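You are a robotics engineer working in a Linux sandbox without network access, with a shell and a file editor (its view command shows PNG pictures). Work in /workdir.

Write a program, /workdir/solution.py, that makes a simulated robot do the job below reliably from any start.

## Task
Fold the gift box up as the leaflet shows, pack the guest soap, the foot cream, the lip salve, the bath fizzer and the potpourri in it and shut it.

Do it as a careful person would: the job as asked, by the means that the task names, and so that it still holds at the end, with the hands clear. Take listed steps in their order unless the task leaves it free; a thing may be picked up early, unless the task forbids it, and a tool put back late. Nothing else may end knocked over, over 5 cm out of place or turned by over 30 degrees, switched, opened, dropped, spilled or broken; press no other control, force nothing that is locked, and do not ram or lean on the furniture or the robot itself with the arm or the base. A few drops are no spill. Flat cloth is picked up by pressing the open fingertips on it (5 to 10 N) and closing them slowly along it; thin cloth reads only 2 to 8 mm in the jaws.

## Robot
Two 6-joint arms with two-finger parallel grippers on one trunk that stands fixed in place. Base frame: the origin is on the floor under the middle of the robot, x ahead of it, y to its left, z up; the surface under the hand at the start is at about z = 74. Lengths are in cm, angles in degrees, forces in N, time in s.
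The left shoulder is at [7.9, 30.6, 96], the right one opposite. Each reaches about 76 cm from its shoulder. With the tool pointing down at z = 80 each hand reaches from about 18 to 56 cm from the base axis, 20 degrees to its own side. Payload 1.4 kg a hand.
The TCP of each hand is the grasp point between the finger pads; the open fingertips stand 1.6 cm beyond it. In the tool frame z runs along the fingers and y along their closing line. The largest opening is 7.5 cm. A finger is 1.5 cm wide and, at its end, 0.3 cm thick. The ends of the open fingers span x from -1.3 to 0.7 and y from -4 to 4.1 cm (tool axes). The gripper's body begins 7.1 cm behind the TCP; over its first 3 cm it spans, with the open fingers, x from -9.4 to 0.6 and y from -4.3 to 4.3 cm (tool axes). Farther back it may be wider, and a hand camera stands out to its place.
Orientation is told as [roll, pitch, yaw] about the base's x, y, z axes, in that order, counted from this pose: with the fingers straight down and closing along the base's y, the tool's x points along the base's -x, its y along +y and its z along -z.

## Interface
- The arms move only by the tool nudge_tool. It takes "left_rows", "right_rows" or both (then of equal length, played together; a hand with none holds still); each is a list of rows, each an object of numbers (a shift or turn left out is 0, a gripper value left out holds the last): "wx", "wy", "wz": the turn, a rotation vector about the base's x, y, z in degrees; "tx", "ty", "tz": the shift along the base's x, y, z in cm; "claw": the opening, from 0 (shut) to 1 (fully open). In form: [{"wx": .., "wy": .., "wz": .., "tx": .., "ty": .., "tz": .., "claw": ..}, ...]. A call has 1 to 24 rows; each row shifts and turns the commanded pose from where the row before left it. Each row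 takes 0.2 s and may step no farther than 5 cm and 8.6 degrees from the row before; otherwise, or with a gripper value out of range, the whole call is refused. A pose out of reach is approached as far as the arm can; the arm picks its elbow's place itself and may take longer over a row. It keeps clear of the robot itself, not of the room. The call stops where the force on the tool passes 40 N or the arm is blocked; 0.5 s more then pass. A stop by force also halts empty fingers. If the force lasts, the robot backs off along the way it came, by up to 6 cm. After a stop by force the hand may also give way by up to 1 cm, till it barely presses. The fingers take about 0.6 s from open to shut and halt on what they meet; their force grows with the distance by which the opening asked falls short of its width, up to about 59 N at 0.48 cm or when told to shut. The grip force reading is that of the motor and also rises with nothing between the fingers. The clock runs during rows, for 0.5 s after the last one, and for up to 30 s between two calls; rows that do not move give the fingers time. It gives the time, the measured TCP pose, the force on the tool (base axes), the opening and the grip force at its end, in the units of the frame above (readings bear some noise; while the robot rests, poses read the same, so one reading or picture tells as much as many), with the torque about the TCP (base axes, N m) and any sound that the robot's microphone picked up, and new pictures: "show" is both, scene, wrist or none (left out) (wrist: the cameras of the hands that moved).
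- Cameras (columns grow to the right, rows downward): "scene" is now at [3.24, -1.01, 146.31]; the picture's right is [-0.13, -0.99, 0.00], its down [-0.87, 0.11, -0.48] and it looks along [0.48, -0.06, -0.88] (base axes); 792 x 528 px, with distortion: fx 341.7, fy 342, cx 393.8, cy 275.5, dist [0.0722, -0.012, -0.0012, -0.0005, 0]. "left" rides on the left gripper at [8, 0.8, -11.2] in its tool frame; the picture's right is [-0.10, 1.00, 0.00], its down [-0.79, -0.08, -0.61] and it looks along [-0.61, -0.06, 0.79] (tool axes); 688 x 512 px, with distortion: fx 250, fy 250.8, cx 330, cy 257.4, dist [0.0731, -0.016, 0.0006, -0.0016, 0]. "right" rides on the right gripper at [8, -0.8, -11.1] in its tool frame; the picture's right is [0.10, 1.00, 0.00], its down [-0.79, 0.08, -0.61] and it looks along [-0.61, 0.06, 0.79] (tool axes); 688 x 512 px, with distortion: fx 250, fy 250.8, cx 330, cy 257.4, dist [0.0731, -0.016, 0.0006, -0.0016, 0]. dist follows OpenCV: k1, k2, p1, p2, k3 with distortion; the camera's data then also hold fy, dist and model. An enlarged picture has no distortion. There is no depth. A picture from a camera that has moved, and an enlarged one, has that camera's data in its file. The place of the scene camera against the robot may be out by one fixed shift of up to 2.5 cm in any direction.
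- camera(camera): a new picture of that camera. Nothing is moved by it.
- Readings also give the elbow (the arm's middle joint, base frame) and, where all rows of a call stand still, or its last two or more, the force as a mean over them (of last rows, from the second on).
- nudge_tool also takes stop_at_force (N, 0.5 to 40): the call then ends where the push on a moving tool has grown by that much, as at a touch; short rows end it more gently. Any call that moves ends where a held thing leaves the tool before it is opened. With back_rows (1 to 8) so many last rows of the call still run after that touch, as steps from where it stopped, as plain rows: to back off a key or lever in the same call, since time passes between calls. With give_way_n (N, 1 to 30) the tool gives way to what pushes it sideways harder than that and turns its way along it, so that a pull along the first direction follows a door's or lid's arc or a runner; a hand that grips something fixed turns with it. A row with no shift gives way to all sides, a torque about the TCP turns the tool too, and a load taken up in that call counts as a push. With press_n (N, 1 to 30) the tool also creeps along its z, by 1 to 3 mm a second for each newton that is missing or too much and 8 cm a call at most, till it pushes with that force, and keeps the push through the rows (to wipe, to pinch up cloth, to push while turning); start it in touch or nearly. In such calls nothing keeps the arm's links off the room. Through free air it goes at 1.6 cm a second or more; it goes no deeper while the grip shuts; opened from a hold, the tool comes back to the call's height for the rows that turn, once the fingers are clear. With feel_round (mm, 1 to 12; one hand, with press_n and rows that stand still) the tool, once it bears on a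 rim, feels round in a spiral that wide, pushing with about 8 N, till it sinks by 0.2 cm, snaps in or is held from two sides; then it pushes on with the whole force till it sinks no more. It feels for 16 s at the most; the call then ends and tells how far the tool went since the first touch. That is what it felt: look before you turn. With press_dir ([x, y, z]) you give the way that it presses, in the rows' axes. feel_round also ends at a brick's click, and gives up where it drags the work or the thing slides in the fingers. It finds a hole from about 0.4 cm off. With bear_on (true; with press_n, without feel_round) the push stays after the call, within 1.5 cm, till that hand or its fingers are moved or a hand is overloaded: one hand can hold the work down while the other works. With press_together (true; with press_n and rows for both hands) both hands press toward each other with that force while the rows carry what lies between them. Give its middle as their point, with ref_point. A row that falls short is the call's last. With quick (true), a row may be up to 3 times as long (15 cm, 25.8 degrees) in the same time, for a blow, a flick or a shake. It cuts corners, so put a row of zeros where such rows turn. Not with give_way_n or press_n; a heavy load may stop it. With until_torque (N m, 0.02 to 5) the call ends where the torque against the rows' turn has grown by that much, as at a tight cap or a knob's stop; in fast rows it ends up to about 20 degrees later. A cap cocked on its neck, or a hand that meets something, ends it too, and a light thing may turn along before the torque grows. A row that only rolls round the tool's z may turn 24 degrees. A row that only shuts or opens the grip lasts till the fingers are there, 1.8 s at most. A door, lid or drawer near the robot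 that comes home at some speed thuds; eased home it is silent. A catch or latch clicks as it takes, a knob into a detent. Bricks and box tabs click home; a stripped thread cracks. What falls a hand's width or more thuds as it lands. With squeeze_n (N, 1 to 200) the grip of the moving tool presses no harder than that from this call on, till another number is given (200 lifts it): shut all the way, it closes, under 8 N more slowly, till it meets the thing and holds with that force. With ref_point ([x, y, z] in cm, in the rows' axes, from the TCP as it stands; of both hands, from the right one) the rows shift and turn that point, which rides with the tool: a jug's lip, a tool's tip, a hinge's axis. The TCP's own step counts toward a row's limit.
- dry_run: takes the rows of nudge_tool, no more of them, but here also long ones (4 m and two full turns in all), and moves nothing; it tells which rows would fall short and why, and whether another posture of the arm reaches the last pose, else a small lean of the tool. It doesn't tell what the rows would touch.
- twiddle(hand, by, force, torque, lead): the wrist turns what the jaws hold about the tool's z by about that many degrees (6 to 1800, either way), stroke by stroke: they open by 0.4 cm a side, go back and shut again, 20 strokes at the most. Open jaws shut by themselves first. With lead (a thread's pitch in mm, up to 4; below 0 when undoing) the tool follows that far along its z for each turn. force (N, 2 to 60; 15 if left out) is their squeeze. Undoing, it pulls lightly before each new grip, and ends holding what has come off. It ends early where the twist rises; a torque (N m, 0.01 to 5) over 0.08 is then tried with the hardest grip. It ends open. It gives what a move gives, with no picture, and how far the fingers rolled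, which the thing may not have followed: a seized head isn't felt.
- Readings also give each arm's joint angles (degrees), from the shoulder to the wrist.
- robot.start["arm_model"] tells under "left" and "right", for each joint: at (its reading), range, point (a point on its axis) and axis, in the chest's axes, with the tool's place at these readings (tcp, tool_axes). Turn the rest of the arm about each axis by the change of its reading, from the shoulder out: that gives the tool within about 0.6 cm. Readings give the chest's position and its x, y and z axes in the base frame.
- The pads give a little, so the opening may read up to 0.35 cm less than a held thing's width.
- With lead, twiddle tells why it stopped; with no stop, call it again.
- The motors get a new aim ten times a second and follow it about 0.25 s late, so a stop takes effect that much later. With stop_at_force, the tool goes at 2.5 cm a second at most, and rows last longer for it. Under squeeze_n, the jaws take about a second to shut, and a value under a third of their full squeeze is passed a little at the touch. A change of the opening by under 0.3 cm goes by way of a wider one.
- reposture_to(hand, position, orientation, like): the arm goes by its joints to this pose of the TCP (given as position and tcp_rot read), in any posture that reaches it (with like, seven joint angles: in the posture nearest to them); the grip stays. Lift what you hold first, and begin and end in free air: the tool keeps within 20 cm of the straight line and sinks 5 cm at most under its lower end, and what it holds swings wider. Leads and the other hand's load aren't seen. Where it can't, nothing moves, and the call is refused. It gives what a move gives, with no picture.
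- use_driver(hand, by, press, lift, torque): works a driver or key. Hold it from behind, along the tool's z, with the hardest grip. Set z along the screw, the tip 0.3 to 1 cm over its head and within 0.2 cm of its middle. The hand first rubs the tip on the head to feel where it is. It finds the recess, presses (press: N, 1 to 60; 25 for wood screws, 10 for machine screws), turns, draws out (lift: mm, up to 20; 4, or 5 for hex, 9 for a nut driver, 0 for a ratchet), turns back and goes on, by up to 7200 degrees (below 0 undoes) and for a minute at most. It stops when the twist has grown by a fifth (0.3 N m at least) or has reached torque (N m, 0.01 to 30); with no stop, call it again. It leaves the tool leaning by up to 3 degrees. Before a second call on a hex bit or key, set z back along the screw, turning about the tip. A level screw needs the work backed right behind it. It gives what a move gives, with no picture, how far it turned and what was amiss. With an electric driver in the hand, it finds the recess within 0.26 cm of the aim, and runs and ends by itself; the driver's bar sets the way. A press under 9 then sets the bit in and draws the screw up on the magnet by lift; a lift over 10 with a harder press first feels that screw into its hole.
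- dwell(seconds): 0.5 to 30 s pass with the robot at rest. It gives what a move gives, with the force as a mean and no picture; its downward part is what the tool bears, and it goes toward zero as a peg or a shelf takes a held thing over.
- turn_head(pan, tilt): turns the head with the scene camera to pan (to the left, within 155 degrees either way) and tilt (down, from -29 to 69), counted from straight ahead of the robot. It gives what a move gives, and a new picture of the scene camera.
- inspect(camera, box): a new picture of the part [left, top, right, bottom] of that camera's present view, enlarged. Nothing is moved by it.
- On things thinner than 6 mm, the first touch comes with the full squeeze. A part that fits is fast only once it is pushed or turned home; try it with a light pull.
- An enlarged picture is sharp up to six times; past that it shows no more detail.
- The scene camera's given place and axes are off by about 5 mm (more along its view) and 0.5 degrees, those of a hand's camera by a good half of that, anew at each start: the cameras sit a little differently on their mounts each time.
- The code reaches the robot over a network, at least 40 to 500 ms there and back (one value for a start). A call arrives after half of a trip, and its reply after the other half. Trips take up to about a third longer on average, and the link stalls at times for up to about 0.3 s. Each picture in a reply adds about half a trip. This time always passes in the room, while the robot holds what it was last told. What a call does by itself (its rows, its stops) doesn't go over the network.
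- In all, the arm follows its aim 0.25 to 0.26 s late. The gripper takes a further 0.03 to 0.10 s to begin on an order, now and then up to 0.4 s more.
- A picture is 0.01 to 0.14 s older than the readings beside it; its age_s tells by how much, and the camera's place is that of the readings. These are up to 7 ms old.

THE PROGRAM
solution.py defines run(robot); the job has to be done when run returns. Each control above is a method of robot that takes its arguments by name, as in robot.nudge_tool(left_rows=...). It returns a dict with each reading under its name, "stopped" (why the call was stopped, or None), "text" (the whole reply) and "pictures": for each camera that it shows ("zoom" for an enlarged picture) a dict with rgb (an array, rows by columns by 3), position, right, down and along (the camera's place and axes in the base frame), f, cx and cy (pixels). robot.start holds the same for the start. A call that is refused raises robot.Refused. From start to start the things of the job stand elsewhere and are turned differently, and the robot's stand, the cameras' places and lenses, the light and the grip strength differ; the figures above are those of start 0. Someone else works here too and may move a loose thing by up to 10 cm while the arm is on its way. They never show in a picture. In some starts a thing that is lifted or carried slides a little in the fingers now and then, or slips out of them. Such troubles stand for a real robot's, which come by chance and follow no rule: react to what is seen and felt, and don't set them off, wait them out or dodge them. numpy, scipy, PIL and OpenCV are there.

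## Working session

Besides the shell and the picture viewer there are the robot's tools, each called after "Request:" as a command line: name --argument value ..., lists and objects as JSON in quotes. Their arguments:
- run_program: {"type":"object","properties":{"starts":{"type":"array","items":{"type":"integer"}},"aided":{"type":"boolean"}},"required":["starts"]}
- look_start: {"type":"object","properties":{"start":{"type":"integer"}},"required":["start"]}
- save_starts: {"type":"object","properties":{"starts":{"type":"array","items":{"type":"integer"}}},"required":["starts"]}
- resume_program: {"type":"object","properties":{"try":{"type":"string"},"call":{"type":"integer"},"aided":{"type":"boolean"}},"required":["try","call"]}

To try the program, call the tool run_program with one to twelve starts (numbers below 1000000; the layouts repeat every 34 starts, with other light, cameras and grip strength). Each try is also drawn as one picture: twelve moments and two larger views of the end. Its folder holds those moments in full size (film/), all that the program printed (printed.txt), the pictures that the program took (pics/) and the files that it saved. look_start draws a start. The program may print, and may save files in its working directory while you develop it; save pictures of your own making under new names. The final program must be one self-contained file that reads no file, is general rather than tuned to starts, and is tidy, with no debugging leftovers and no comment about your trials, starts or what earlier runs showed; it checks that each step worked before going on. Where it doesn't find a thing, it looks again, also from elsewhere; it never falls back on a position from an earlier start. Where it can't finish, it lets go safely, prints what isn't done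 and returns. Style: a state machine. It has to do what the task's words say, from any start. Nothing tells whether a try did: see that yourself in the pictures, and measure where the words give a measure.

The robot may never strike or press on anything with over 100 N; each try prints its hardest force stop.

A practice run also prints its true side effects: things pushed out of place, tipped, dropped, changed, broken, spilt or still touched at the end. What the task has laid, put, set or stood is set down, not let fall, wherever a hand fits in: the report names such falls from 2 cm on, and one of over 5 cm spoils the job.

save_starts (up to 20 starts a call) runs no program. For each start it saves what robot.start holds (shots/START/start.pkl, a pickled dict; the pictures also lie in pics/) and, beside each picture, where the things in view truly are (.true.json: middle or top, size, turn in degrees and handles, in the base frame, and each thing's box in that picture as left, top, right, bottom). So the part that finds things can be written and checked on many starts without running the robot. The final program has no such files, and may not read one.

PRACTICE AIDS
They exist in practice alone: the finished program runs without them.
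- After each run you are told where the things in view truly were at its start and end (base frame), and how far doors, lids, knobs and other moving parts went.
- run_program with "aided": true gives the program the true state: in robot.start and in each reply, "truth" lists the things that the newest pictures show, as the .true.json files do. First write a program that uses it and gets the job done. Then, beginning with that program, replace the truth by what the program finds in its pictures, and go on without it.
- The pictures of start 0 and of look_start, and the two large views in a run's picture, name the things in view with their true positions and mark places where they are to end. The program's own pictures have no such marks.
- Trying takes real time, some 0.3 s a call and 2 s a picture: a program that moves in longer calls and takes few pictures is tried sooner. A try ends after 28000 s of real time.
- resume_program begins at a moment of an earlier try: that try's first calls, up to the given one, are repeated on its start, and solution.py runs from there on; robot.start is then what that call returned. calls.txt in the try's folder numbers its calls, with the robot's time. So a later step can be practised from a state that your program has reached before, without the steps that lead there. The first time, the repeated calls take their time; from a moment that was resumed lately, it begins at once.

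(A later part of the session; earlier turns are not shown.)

Request:
run_program --starts '[10,43,35,14,16,17,18,19]' --aided true

```text
start 10: the program ran to its end; ended at 1070 s after 493 calls; force stops 0; side effects: none; picture: runs/063_start10/film.png
truly, at the start (base frame, cm): gift box middle [46.1, -20.1, 74.1], turned 5.0 degrees; guest soap middle [29.6, -52.1, 75.0], turned -151.0 degrees; gift box inside top [46.1, -20.0, 74.3], turned 5.0 degrees; foot cream middle [68.3, -36.6, 75.0], turned -134.0 degrees; lip salve middle [42.4, -50.5, 74.8], turned 36.0 degrees; bath fizzer middle [36.4, 32.7, 75.0], turned -43.0 degrees; potpourri middle [43.1, 22.7, 75.0], turned 120.0 degrees; gift box left lid wing middle [34.0, 2.2, 74.1], turned to 0.0 degrees (shut 90.0, open 0.0); gift box left front ear middle [35.9, -32.8, 74.1], turned to -0.0 degrees (shut 90.0, open 0.0); gift box left back ear middle [33.9, -9.5, 74.1], turned to 0.0 degrees (shut 90.0, open 0.0); gift box left side middle [34.9, -21.1, 74.1], turned to 0.0 degrees (shut 90.0, open 0.0); gift box lid middle [44.2, 2.7, 74.1], turned to 0.0 degrees (shut 90.0, open 0.0); gift box lid flap middle [43.2, 13.4, 74.1], turned to 0.0 degrees (shut 90.0, open 0.0); gift box back wall middle [45.1, -8.5, 74.1], turned to -0.0 degrees (shut 90.0, open 0.0); gift box front wall middle [47.1, -31.8, 74.1], turned to -0.0 degrees (shut 90.0, open 0.0); gift box wall top middle [47.3, -34.7, 74.1], turned to -0.0 degrees (shut 90.0, open 0.0)
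truly, at the end (base frame, cm): gift box middle [39.1, -0.9, 74.1], turned -1.0 degrees; foot cream middle [35.5, -6.2, 75.3], turned 177.0 degrees; lip salve middle [37.5, -1.5, 75.1], turned 95.0 degrees; bath fizzer middle [34.1, 3.6, 75.3], turned -135.0 degrees; potpourri middle [42.8, 3.2, 75.3], turned -1.0 degrees; gift box left front ear middle [33.2, -9.6, 76.7], turned to 89.6 degrees (shut 90.0, open 0.0); gift box wall top middle [38.9, -9.8, 79.3], turned to 86.1 degrees (shut 90.0, open 0.0)
truly, parts that move: gift box left lid wing turns from 90 (shut) to 0 (open) degrees: 0 at the start, 0 to 151.8 on the way, 88 at the end; gift box left front ear turns from 90 (shut) to 0 (open) degrees: -0 at the start, -29.5 to 156.3 on the way, 89.6 at the end; gift box left back ear turns from 90 (shut) to 0 (open) degrees: 0 at the start, -29.5 to 154.6 on the way, 89.5 at the end; gift box left side turns from 90 (shut) to 0 (open) degrees: 0 at the start, 0 to 147.2 on the way, 89.7 at the end; gift box lid turns from 90 (shut) to 0 (open) degrees: 0 at the start, -2.5 to 94.6 on the way, 94.5 at the end; gift box lid flap turns from 90 (shut) to 0 (open) degrees: 0 at the start, -21.8 to 106.4 on the way, 85 at the end; gift box back wall turns from 90 (shut) to 0 (open) degrees: -0 at the start, -2 to 90.4 on the way, 87.6 at the end; gift box front wall turns from 90 (shut) to 0 (open) degrees: -0 at the start, -0.1 to 90.6 on the way, 89.5 at the end

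start 43: the program ran to its end; ended at 1121 s after 520 calls; force stops 0; side effects: none; picture: runs/063_start43/film.png
truly, at the start (base frame, cm): gift box middle [42.5, -7.5, 74.1], turned -1.0 degrees; guest soap middle [50.3, -32.5, 75.0], turned 91.0 degrees; gift box inside top [42.5, -7.4, 74.3], turned -1.0 degrees; foot cream middle [28.8, -29.9, 75.0], turned -88.0 degrees; lip salve middle [36.9, -38.0, 74.8], turned -151.0 degrees; bath fizzer middle [32.7, 35.5, 75.0], turned -148.0 degrees; potpourri middle [57.0, 28.7, 75.0], turned -102.0 degrees; gift box left front ear middle [31.1, -19.0, 74.1], turned to -0.0 degrees (shut 90.0, open 0.0); gift box left side middle [31.3, -7.3, 74.1], turned to 0.0 degrees (shut 90.0, open 0.0); gift box front wall middle [42.3, -19.3, 74.1], turned to -0.0 degrees (shut 90.0, open 0.0); gift box wall top middle [42.2, -22.1, 74.1], turned to -0.0 degrees (shut 90.0, open 0.0); gift box inner wall middle [42.1, -25.0, 74.1], turned to 0.0 degrees (shut 90.0, open 0.0); gift box lid flap middle [43.2, 26.1, 74.1], turned to 0.0 degrees (shut 90.0, open 0.0); gift box left back ear middle [31.6, 4.4, 74.1], turned to 0.0 degrees (shut 90.0, open 0.0); gift box back wall middle [42.8, 4.2, 74.1], turned to -0.0 degrees (shut 90.0, open 0.0); gift box right front ear middle [53.4, -19.5, 74.1], turned to -0.0 degrees (shut 90.0, open 0.0)
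truly, at the end (base frame, cm): gift box middle [38.3, -1.4, 74.1], turned -1.0 degrees; guest soap middle [41.9, -4.9, 75.3], turned 87.0 degrees; foot cream middle [35.0, -6.5, 75.3], turned -1.0 degrees; bath fizzer middle [32.8, 3.4, 75.3], turned 159.0 degrees; potpourri middle [42.0, 2.8, 75.3], turned 179.0 degrees; gift box left front ear middle [32.3, -10.1, 76.7], turned to 89.6 degrees (shut 90.0, open 0.0); gift box wall top middle [38.1, -10.2, 79.3], turned to 86.2 degrees (shut 90.0, open 0.0)
truly, parts that move: gift box left front ear turns from 90 (shut) to 0 (open) degrees: -0 at the start, -30.5 to 156.7 on the way, 89.6 at the end; gift box left side turns from 90 (shut) to 0 (open) degrees: 0 at the start, 0 to 147.4 on the way, 89.7 at the end; gift box front wall turns from 90 (shut) to 0 (open) degrees: -0 at the start, -0.1 to 90.6 on the way, 89.4 at the end; gift box wall top turns from 90 (shut) to 0 (open) degrees: -0 at the start, -0 to 97.4 on the way, 86.2 at the end; gift box inner wall turns from 90 (shut) to 0 (open) degrees: 0 at the start, 0 to 107.2 on the way, 93 at the end; gift box lid flap turns from 90 (shut) to 0 (open) degrees: 0 at the start, -21.7 to 108.9 on the way, 85.2 at the end; gift box left back ear turns from 90 (shut) to 0 (open) degrees: 0 at the start, -30.5 to 156.2 on the way, 89.5 at the end; gift box back wall turns from 90 (shut) to 0 (open) degrees: -0 at the start, -1.8 to 90.5 on the way, 87.6 at the end
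hand_over: stopped in row 13 (left hand): the held thing left the tool; the commanded pose is now the measured one

start 35: the program ran to its end; ended at 1191 s after 499 calls; force stops 1, the hardest at 40 N; side effects: none; picture: runs/063_start35/film.png
truly, at the start (base frame, cm): gift box middle [37.3, 1.4, 74.1], turned 5.0 degrees; guest soap middle [28.0, -28.6, 75.0], turned 35.0 degrees; gift box inside top [37.3, 1.6, 74.3], turned 5.0 degrees; foot cream middle [46.4, -26.6, 75.0], turned -51.0 degrees; lip salve middle [44.1, -41.9, 74.8], turned 8.0 degrees; bath fizzer middle [41.1, 45.9, 75.0], turned -169.0 degrees; potpourri middle [58.6, 37.3, 75.0], turned 101.0 degrees; gift box lid flap middle [34.3, 35.0, 74.1], turned to 0.0 degrees (shut 90.0, open 0.0); gift box lid middle [35.3, 24.3, 74.1], turned to 0.0 degrees (shut 90.0, open 0.0); gift box right lid wing middle [45.4, 25.5, 74.1], turned to 0.0 degrees (shut 90.0, open 0.0); gift box left lid wing middle [25.1, 23.7, 74.1], turned to 0.0 degrees (shut 90.0, open 0.0); gift box inner wall middle [38.8, -15.9, 74.1], turned to 0.0 degrees (shut 90.0, open 0.0); gift box back wall middle [36.2, 13.1, 74.1], turned to -0.0 degrees (shut 90.0, open 0.0); gift box left front ear middle [27.1, -11.2, 74.1], turned to -0.0 degrees (shut 90.0, open 0.0); gift box right back ear middle [47.4, 14.1, 74.1], turned to 0.0 degrees (shut 90.0, open 0.0); gift box wall top middle [38.5, -13.1, 74.1], turned to -0.0 degrees (shut 90.0, open 0.0)
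truly, at the end (base frame, cm): gift box middle [37.9, 2.1, 74.1], turned -2.0 degrees; guest soap middle [41.2, -1.7, 75.3], turned 88.0 degrees; foot cream middle [34.0, -3.1, 75.3], turned -4.0 degrees; lip salve middle [36.2, 1.7, 75.1], turned 21.0 degrees; bath fizzer middle [33.0, 5.7, 75.3], turned 99.0 degrees; potpourri middle [41.8, 6.0, 75.3], turned -2.0 degrees; gift box left back ear middle [32.4, 11.2, 76.7], turned to 89.5 degrees (shut 90.0, open 0.0); gift box back wall middle [38.3, 11.4, 76.7], turned to 87.6 degrees (shut 90.0, open 0.0)
truly, parts that move: gift box lid flap turns from 90 (shut) to 0 (open) degrees: 0 at the start, -21.7 to 103.1 on the way, 84.9 at the end; gift box lid turns from 90 (shut) to 0 (open) degrees: 0 at the start, -2.9 to 94.6 on the way, 94.5 at the end; gift box right lid wing turns from 90 (shut) to 0 (open) degrees: 0 at the start, 0 to 150.9 on the way, 88.5 at the end; gift box left lid wing turns from 90 (shut) to 0 (open) degrees: 0 at the start, 0 to 151.8 on the way, 88 at the end; gift box inner wall turns from 90 (shut) to 0 (open) degrees: 0 at the start, 0 to 107.6 on the way, 92.6 at the end; gift box back wall turns from 90 (shut) to 0 (open) degrees: -0 at the start, -1.8 to 90.5 on the way, 87.6 at the end; gift box left front ear turns from 90 (shut) to 0 (open) degrees: -0 at the start, -33.2 to 154.8 on the way, 89.6 at the end; gift box right back ear turns from 90 (shut) to 0 (open) degrees: 0 at the start, -20.9 to 154.6 on the way, 89.6 at the end
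shut: stopped in row 8 (left hand): the force on the tool passed its limit at 40 N (the readings are from after the stop); the commanded pose is now the measured one

start 14: the program ran to its end; ended at 1355 s after 583 calls; force stops 0; side effects: none; picture: runs/063_start14/film.png
truly, at the start (base frame, cm): gift box middle [46.8, -8.5, 74.1], turned 23.0 degrees; guest soap middle [65.0, -44.0, 75.0], turned 57.0 degrees; gift box inside top [46.7, -8.4, 74.3], turned 23.0 degrees; foot cream middle [49.7, -44.0, 75.0], turned 113.0 degrees; lip salve middle [68.0, -7.4, 74.8], turned 39.0 degrees; bath fizzer middle [46.3, 40.9, 75.0], turned 60.0 degrees; potpourri middle [65.7, 39.3, 75.0], turned 174.0 degrees; gift box left side middle [36.5, -12.9, 74.1], turned to 0.0 degrees (shut 90.0, open 0.0); gift box left front ear middle [41.0, -23.7, 74.1], turned to -0.0 degrees (shut 90.0, open 0.0); gift box left back ear middle [31.9, -2.1, 74.1], turned to 0.0 degrees (shut 90.0, open 0.0); gift box lid flap middle [33.7, 22.5, 74.1], turned to 0.0 degrees (shut 90.0, open 0.0); gift box front wall middle [51.4, -19.3, 74.1], turned to -0.0 degrees (shut 90.0, open 0.0); gift box back wall middle [42.2, 2.3, 74.1], turned to -0.0 degrees (shut 90.0, open 0.0); gift box wall top middle [52.5, -22.0, 74.1], turned to -0.0 degrees (shut 90.0, open 0.0); gift box left lid wing middle [28.4, 8.9, 74.1], turned to 0.0 degrees (shut 90.0, open 0.0); gift box inner wall middle [53.6, -24.6, 74.1], turned to -0.0 degrees (shut 90.0, open 0.0)
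truly, at the end (base frame, cm): gift box middle [37.8, -0.5, 74.1], turned -1.0 degrees; guest soap middle [42.0, -4.4, 75.3], turned 87.0 degrees; gift box inside top [37.8, -0.4, 74.3], turned -1.0 degrees; foot cream middle [33.9, -5.1, 75.3], turned 176.0 degrees; lip salve middle [37.1, -0.6, 75.1], turned 82.0 degrees; bath fizzer middle [33.0, 4.1, 75.3], turned 28.0 degrees; potpourri middle [42.5, 4.4, 75.3], turned 178.0 degrees; gift box left front ear middle [32.0, -9.3, 76.8], turned to 89.6 degrees (shut 90.0, open 0.0); gift box wall top middle [37.8, -9.4, 79.3], turned to 83.9 degrees (shut 90.0, open 0.0); gift box inner wall middle [37.8, -9.0, 76.8], turned to 95.3 degrees (shut 90.0, open 0.0); gift box front wall middle [37.7, -9.7, 76.7], turned to 89.5 degrees (shut 90.0, open 0.0); gift box left side middle [29.2, -0.4, 76.7], turned to 89.0 degrees (shut 90.0, open 0.0); gift box left back ear middle [32.1, 8.4, 76.7], turned to 88.9 degrees (shut 90.0, open 0.0); gift box left lid wing middle [29.3, 10.6, 86.7], turned to 76.0 degrees (shut 90.0, open 0.0); gift box right side middle [46.5, -0.6, 76.7], turned to 89.0 degrees (shut 90.0, open 0.0); gift box lid middle [38.0, 12.5, 86.3], turned to 46.0 degrees (shut 90.0, open 0.0)
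truly, parts that move: gift box left side turns from 90 (shut) to 0 (open) degrees: 0 at the start, -0.4 to 156.8 on the way, 89 at the end; gift box left front ear turns from 90 (shut) to 0 (open) degrees: -0 at the start, -64.5 to 153.9 on the way, 89.6 at the end; gift box left back ear turns from 90 (shut) to 0 (open) degrees: 0 at the start, -64.5 to 153.6 on the way, 88.9 at the end; gift box lid flap turns from 90 (shut) to 0 (open) degrees: 0 at the start, -21.6 to 93.2 on the way, 41 at the end; gift box front wall turns from 90 (shut) to 0 (open) degrees: -0 at the start, -0.3 to 90.5 on the way, 89.5 at the end; gift box back wall turns from 90 (shut) to 0 (open) degrees: -0 at the start, -2.4 to 82.5 on the way, 43.5 at the end; gift box wall top turns from 90 (shut) to 0 (open) degrees: -0 at the start, -0 to 97.3 on the way, 83.9 at the end; gift box left lid wing turns from 90 (shut) to 0 (open) degrees: 0 at the start, 0 to 154.4 on the way, 76 at the end

start 16: the program ran to its end; ended at 1053 s after 483 calls; force stops 0; side effects: none; picture: runs/063_start16/film.png
truly, at the start (base frame, cm): gift box middle [45.0, 3.0, 74.1], turned 34.0 degrees; guest soap middle [62.0, -18.7, 75.0], turned 14.0 degrees; gift box inside top [44.9, 3.1, 74.3], turned 34.0 degrees; foot cream middle [61.2, -43.9, 75.0], turned -77.0 degrees; lip salve middle [61.1, -30.3, 74.8], turned 83.0 degrees; bath fizzer middle [41.6, 44.5, 75.0], turned -102.0 degrees; potpourri middle [62.4, 37.6, 75.0], turned 81.0 degrees; gift box lid middle [32.2, 22.0, 74.1], turned to -0.0 degrees (shut 90.0, open 0.0); gift box back wall middle [38.4, 12.7, 74.1], turned to -0.0 degrees (shut 90.0, open 0.0); gift box right lid wing middle [40.4, 28.0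, 74.1], turned to 0.0 degrees (shut 90.0, open 0.0); gift box left lid wing middle [23.5, 16.6, 74.1], turned to 0.0 degrees (shut 90.0, open 0.0); gift box right back ear middle [47.7, 18.9, 74.1], turned to 0.0 degrees (shut 90.0, open 0.0); gift box left back ear middle [29.2, 6.4, 74.1], turned to 0.0 degrees (shut 90.0, open 0.0); gift box lid flap middle [26.2, 30.9, 74.1], turned to 0.0 degrees (shut 90.0, open 0.0); gift box right side middle [54.3, 9.3, 74.1], turned to -0.0 degrees (shut 90.0, open 0.0); gift box left side middle [35.7, -3.3, 74.1], turned to 0.0 degrees (shut 90.0, open 0.0)
truly, at the end (base frame, cm): gift box middle [37.7, -2.4, 74.1], turned 0.0 degrees; guest soap middle [42.1, -6.3, 75.3], turned 91.0 degrees; lip salve middle [36.4, -3.1, 75.1], turned 127.0 degrees; bath fizzer middle [33.0, 1.9, 75.3], turned 139.0 degrees; potpourri middle [41.8, 1.8, 75.3], turned -1.0 degrees; gift box left front ear middle [32.0, -11.2, 76.7], turned to 89.6 degrees (shut 90.0, open 0.0); gift box wall top middle [37.7, -11.3, 79.3], turned to 86.8 degrees (shut 90.0, open 0.0)
truly, parts that move: gift box lid turns from 90 (shut) to 0 (open) degrees: -0 at the start, -2.8 to 94.6 on the way, 94.5 at the end; gift box back wall turns from 90 (shut) to 0 (open) degrees: -0 at the start, -2.4 to 90.5 on the way, 87.6 at the end; gift box right lid wing turns from 90 (shut) to 0 (open) degrees: 0 at the start, 0 to 149.7 on the way, 88.3 at the end; gift box left lid wing turns from 90 (shut) to 0 (open) degrees: 0 at the start, 0 to 150.6 on the way, 88.1 at the end; gift box right back ear turns from 90 (shut) to 0 (open) degrees: 0 at the start, -19.8 to 149.2 on the way, 89.5 at the end; gift box left back ear turns from 90 (shut) to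 0 (open) degrees: 0 at the start, -33.8 to 155.8 on the way, 89.5 at the end; gift box lid flap turns from 90 (shut) to 0 (open) degrees: 0 at the start, -21.7 to 114.5 on the way, 85.2 at the end; gift box right side turns from 90 (shut) to 0 (open) degrees: -0 at the start, -0 to 143.4 on the way, 89 at the end

start 17: the program ran to its end; ended at 1133 s after 483 calls; force stops 0; side effects: none; picture: runs/063_start17/film.png
truly, at the start (base frame, cm): gift box middle [40.6, -6.1, 74.1], turned 21.0 degrees; guest soap middle [55.8, -32.1, 75.0], turned -103.0 degrees; gift box inside top [40.5, -5.9, 74.3], turned 21.0 degrees; foot cream middle [45.5, -32.4, 75.0], turned -32.0 degrees; lip salve middle [63.8, -22.6, 74.8], turned -176.0 degrees; bath fizzer middle [41.2, 51.2, 75.0], turned 120.0 degrees; potpourri middle [48.9, 37.9, 75.0], turned 25.0 degrees; gift box lid middle [32.3, 15.3, 74.1], turned to 0.0 degrees (shut 90.0, open 0.0); gift box back wall middle [36.4, 4.8, 74.1], turned to -0.0 degrees (shut 90.0, open 0.0); gift box left lid wing middle [22.7, 11.9, 74.1], turned to 0.0 degrees (shut 90.0, open 0.0); gift box left back ear middle [25.9, 0.7, 74.1], turned to 0.0 degrees (shut 90.0, open 0.0); gift box right lid wing middle [41.7, 19.3, 74.1], turned to 0.0 degrees (shut 90.0, open 0.0); gift box lid flap middle [28.4, 25.3, 74.1], turned to 0.0 degrees (shut 90.0, open 0.0); gift box right back ear middle [46.8, 8.8, 74.1], turned to 0.0 degrees (shut 90.0, open 0.0); gift box left side middle [30.2, -10.2, 74.1], turned to 0.0 degrees (shut 90.0, open 0.0); gift box right side middle [51.1, -2.0, 74.1], turned to 0.0 degrees (shut 90.0, open 0.0)
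truly, at the end (base frame, cm): gift box middle [36.5, -5.4, 74.1], turned -1.0 degrees; gift box inside top [36.5, -5.2, 74.3], turned -1.0 degrees; foot cream middle [32.8, -10.5, 75.3], turned -1.0 degrees; lip salve middle [35.5, -5.7, 75.1], turned -147.0 degrees; bath fizzer middle [32.4, -1.1, 75.3], turned 14.0 degrees; potpourri middle [40.7, -1.8, 75.3], turned -1.0 degrees; gift box left front ear middle [30.6, -14.1, 76.7], turned to 89.6 degrees (shut 90.0, open 0.0); gift box wall top middle [36.3, -14.2, 79.3], turned to 86.4 degrees (shut 90.0, open 0.0); gift box front wall middle [36.3, -14.6, 76.7], turned to 89.5 degrees (shut 90.0, open 0.0); gift box inner wall middle [36.3, -13.9, 76.8], turned to 92.8 degrees (shut 90.0, open 0.0); gift box lid flap middle [36.4, -13.4, 76.5], turned to 85.2 degrees (shut 90.0, open 0.0)
truly, parts that move: gift box lid turns from 90 (shut) to 0 (open) degrees: 0 at the start, -3.2 to 94.5 on the way, 94.5 at the end; gift box back wall turns from 90 (shut) to 0 (open) degrees: -0 at the start, -1.8 to 90.5 on the way, 87.9 at the end; gift box left lid wing turns from 90 (shut) to 0 (open) degrees: 0 at the start, 0 to 155.2 on the way, 88 at the end; gift box left back ear turns from 90 (shut) to 0 (open) degrees: 0 at the start, -34.4 to 154.8 on the way, 89.9 at the end; gift box right lid wing turns from 90 (shut) to 0 (open) degrees: 0 at the start, 0 to 151.1 on the way, 88.5 at the end; gift box lid flap turns from 90 (shut) to 0 (open) degrees: 0 at the start, -21.8 to 131.6 on the way, 85.2 at the end; gift box right back ear turns from 90 (shut) to 0 (open) degrees: 0 at the start, -19.3 to 153.4 on the way, 89.9 at the end; gift box left side turns from 90 (shut) to 0 (open) degrees: 0 at the start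, 0 to 148.4 on the way, 89.7 at the end

start 18: the program ran to its end; ended at 1139 s after 542 calls; force stops 0; side effects: none; picture: runs/063_start18/film.png
truly, at the start (base frame, cm): gift box middle [39.6, -1.7, 74.1], turned -13.0 degrees; guest soap middle [46.5, -38.8, 75.0], turned -6.0 degrees; gift box inside top [39.6, -1.6, 74.3], turned -13.0 degrees; foot cream middle [33.3, -29.7, 75.0], turned 123.0 degrees; lip salve middle [33.1, -41.6, 74.8], turned -133.0 degrees; bath fizzer middle [33.3, 50.7, 75.0], turned -109.0 degrees; potpourri middle [27.2, 33.1, 75.0], turned -2.0 degrees; gift box left back ear middle [31.2, 12.1, 74.1], turned to 0.0 degrees (shut 90.0, open 0.0); gift box inner wall middle [35.7, -18.8, 74.1], turned to 0.0 degrees (shut 90.0, open 0.0); gift box wall top middle [36.3, -16.0, 74.1], turned to -0.0 degrees (shut 90.0, open 0.0); gift box front wall middle [37.0, -13.2, 74.1], turned to -0.0 degrees (shut 90.0, open 0.0); gift box back wall middle [42.1, 9.7, 74.1], turned to -0.0 degrees (shut 90.0, open 0.0); gift box left lid wing middle [34.7, 23.2, 74.1], turned to 0.0 degrees (shut 90.0, open 0.0); gift box left side middle [28.6, 0.7, 74.1], turned to 0.0 degrees (shut 90.0, open 0.0); gift box left front ear middle [26.0, -10.7, 74.1], turned to -0.0 degrees (shut 90.0, open 0.0); gift box right front ear middle [47.9, -15.7, 74.1], turned to -0.0 degrees (shut 90.0, open 0.0)
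truly, at the end (base frame, cm): gift box middle [42.3, 1.7, 74.1], turned -9.0 degrees; guest soap middle [45.4, -3.7, 75.3], turned 82.0 degrees; gift box inside top [42.3, 1.9, 74.3], turned -9.0 degrees; foot cream middle [37.3, -4.0, 75.3], turned 167.0 degrees; lip salve middle [40.3, 0.1, 75.1], turned -80.0 degrees; bath fizzer middle [38.0, 5.3, 75.3], turned 137.0 degrees; potpourri middle [46.1, 4.4, 75.3], turned 171.0 degrees; gift box left lid wing middle [36.4, 16.6, 86.7], turned to 88.0 degrees (shut 90.0, open 0.0); gift box lid flap middle [45.1, 18.6, 95.8], turned to 45.6 degrees (shut 90.0, open 0.0); gift box lid middle [44.8, 17.1, 85.7], turned to 32.4 degrees (shut 90.0, open 0.0); gift box left back ear middle [38.0, 11.3, 76.7], turned to 90.6 degrees (shut 90.0, open 0.0)
truly, parts that move: gift box left back ear turns from 90 (shut) to 0 (open) degrees: 0 at the start, -28.8 to 156 on the way, 90.6 at the end; gift box inner wall turns from 90 (shut) to 0 (open) degrees: 0 at the start, 0 to 109 on the way, 85.2 at the end; gift box wall top turns from 90 (shut) to 0 (open) degrees: -0 at the start, -0 to 97.2 on the way, 94 at the end; gift box front wall turns from 90 (shut) to 0 (open) degrees: -0 at the start, -0.1 to 90.6 on the way, 89.5 at the end; gift box back wall turns from 90 (shut) to 0 (open) degrees: -0 at the start, -1.8 to 40.5 on the way, 40.5 at the end; gift box left lid wing turns from 90 (shut) to 0 (open) degrees: 0 at the start, 0 to 153.1 on the way, 88 at the end; gift box left side turns from 90 (shut) to 0 (open) degrees: 0 at the start, 0 to 147.1 on the way, 89.8 at the end; gift box left front ear turns from 90 (shut) to 0 (open) degrees: -0 at the start, -28.8 to 155 on the way, 89.6 at the end
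pack: the foot cream is not in the jaws
pack: the foot cream is not in the jaws
pack: the foot cream is not in the jaws
pack: the foot cream is not to be seen

start 19: the program ran to its end; ended at 1115 s after 523 calls; force stops 0; side effects: none; picture: runs/063_start19/film.png
truly, at the start (base frame, cm): gift box middle [47.6, -13.7, 74.1], turned 3.0 degrees; guest soap middle [62.9, -43.7, 75.0], turned 123.0 degrees; gift box inside top [47.5, -13.5, 74.3], turned 3.0 degrees; foot cream middle [35.5, -40.6, 75.0], turned 119.0 degrees; lip salve middle [66.5, -27.2, 74.8], turned 59.0 degrees; bath fizzer middle [44.0, 44.0, 75.0], turned 11.0 degrees; potpourri middle [54.5, 26.7, 75.0], turned 135.0 degrees; gift box left front ear middle [37.1, -26.1, 74.1], turned to -0.0 degrees (shut 90.0, open 0.0); gift box left side middle [36.4, -14.4, 74.1], turned to 0.0 degrees (shut 90.0, open 0.0); gift box front wall middle [48.3, -25.4, 74.1], turned to -0.0 degrees (shut 90.0, open 0.0); gift box wall top middle [48.4, -28.3, 74.1], turned to -0.0 degrees (shut 90.0, open 0.0); gift box inner wall middle [48.6, -31.1, 74.1], turned to 0.0 degrees (shut 90.0, open 0.0); gift box left back ear middle [35.7, -2.7, 74.1], turned to 0.0 degrees (shut 90.0, open 0.0); gift box back wall middle [46.8, -2.0, 74.1], turned to -0.0 degrees (shut 90.0, open 0.0); gift box right front ear middle [59.4, -24.7, 74.1], turned to -0.0 degrees (shut 90.0, open 0.0); gift box right side middle [58.8, -13.0, 74.1], turned to 0.0 degrees (shut 90.0, open 0.0)
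truly, at the end (base frame, cm): gift box middle [36.6, -1.4, 74.1], turned 0.0 degrees; bath fizzer middle [32.2, 2.7, 75.3], turned -80.0 degrees; gift box left front ear middle [30.8, -10.2, 76.7], turned to 89.6 degrees (shut 90.0, open 0.0); gift box wall top middle [36.6, -10.3, 79.3], turned to 85.5 degrees (shut 90.0, open 0.0); gift box front wall middle [36.6, -10.6, 76.7], turned to 89.5 degrees (shut 90.0, open 0.0); gift box inner wall middle [36.6, -9.9, 76.8], turned to 93.7 degrees (shut 90.0, open 0.0)
truly, parts that move: gift box left front ear turns from 90 (shut) to 0 (open) degrees: -0 at the start, -27.9 to 153.9 on the way, 89.6 at the end; gift box left side turns from 90 (shut) to 0 (open) degrees: 0 at the start, 0 to 146.9 on the way, 89.7 at the end; gift box front wall turns from 90 (shut) to 0 (open) degrees: -0 at the start, -0.4 to 90.6 on the way, 89.5 at the end; gift box wall top turns from 90 (shut) to 0 (open) degrees: -0 at the start, -0 to 97.4 on the way, 85.5 at the end; gift box inner wall turns from 90 (shut) to 0 (open) degrees: 0 at the start, 0 to 109.6 on the way, 93.7 at the end; gift box left back ear turns from 90 (shut) to 0 (open) degrees: 0 at the start, -27.9 to 154.7 on the way, 89.5 at the end; gift box back wall turns from 90 (shut) to 0 (open) degrees: -0 at the start, -2 to 90.5 on the way, 87.6 at the end; gift box right front ear turns from 90 (shut) to 0 (open) degrees: -0 at the start, -16.9 to 155.9 on the way, 89.6 at the end
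```

```bash
cd /workdir && ls && wc -l motion.py sight.py bench.py folding.py packing.py job.py
```

```text
__pycache__
bench.py
build.py
cl.sh
dev.py
dm.py
ed.py
folding.py
job.py
kin.py
last.sh
lg.sh
lid.sh
mk.sh
mock.py
mont.py
motion.py
old
packing.py
pics
pl.py
runs
sec.sh
sh.sh
shots
sight.py
solution.py
start0
t.py
tm.py
tp.py
vis.py
  322 motion.py
  349 sight.py
  123 bench.py
  314 folding.py
  183 packing.py
  376 job.py
 1667 total
```

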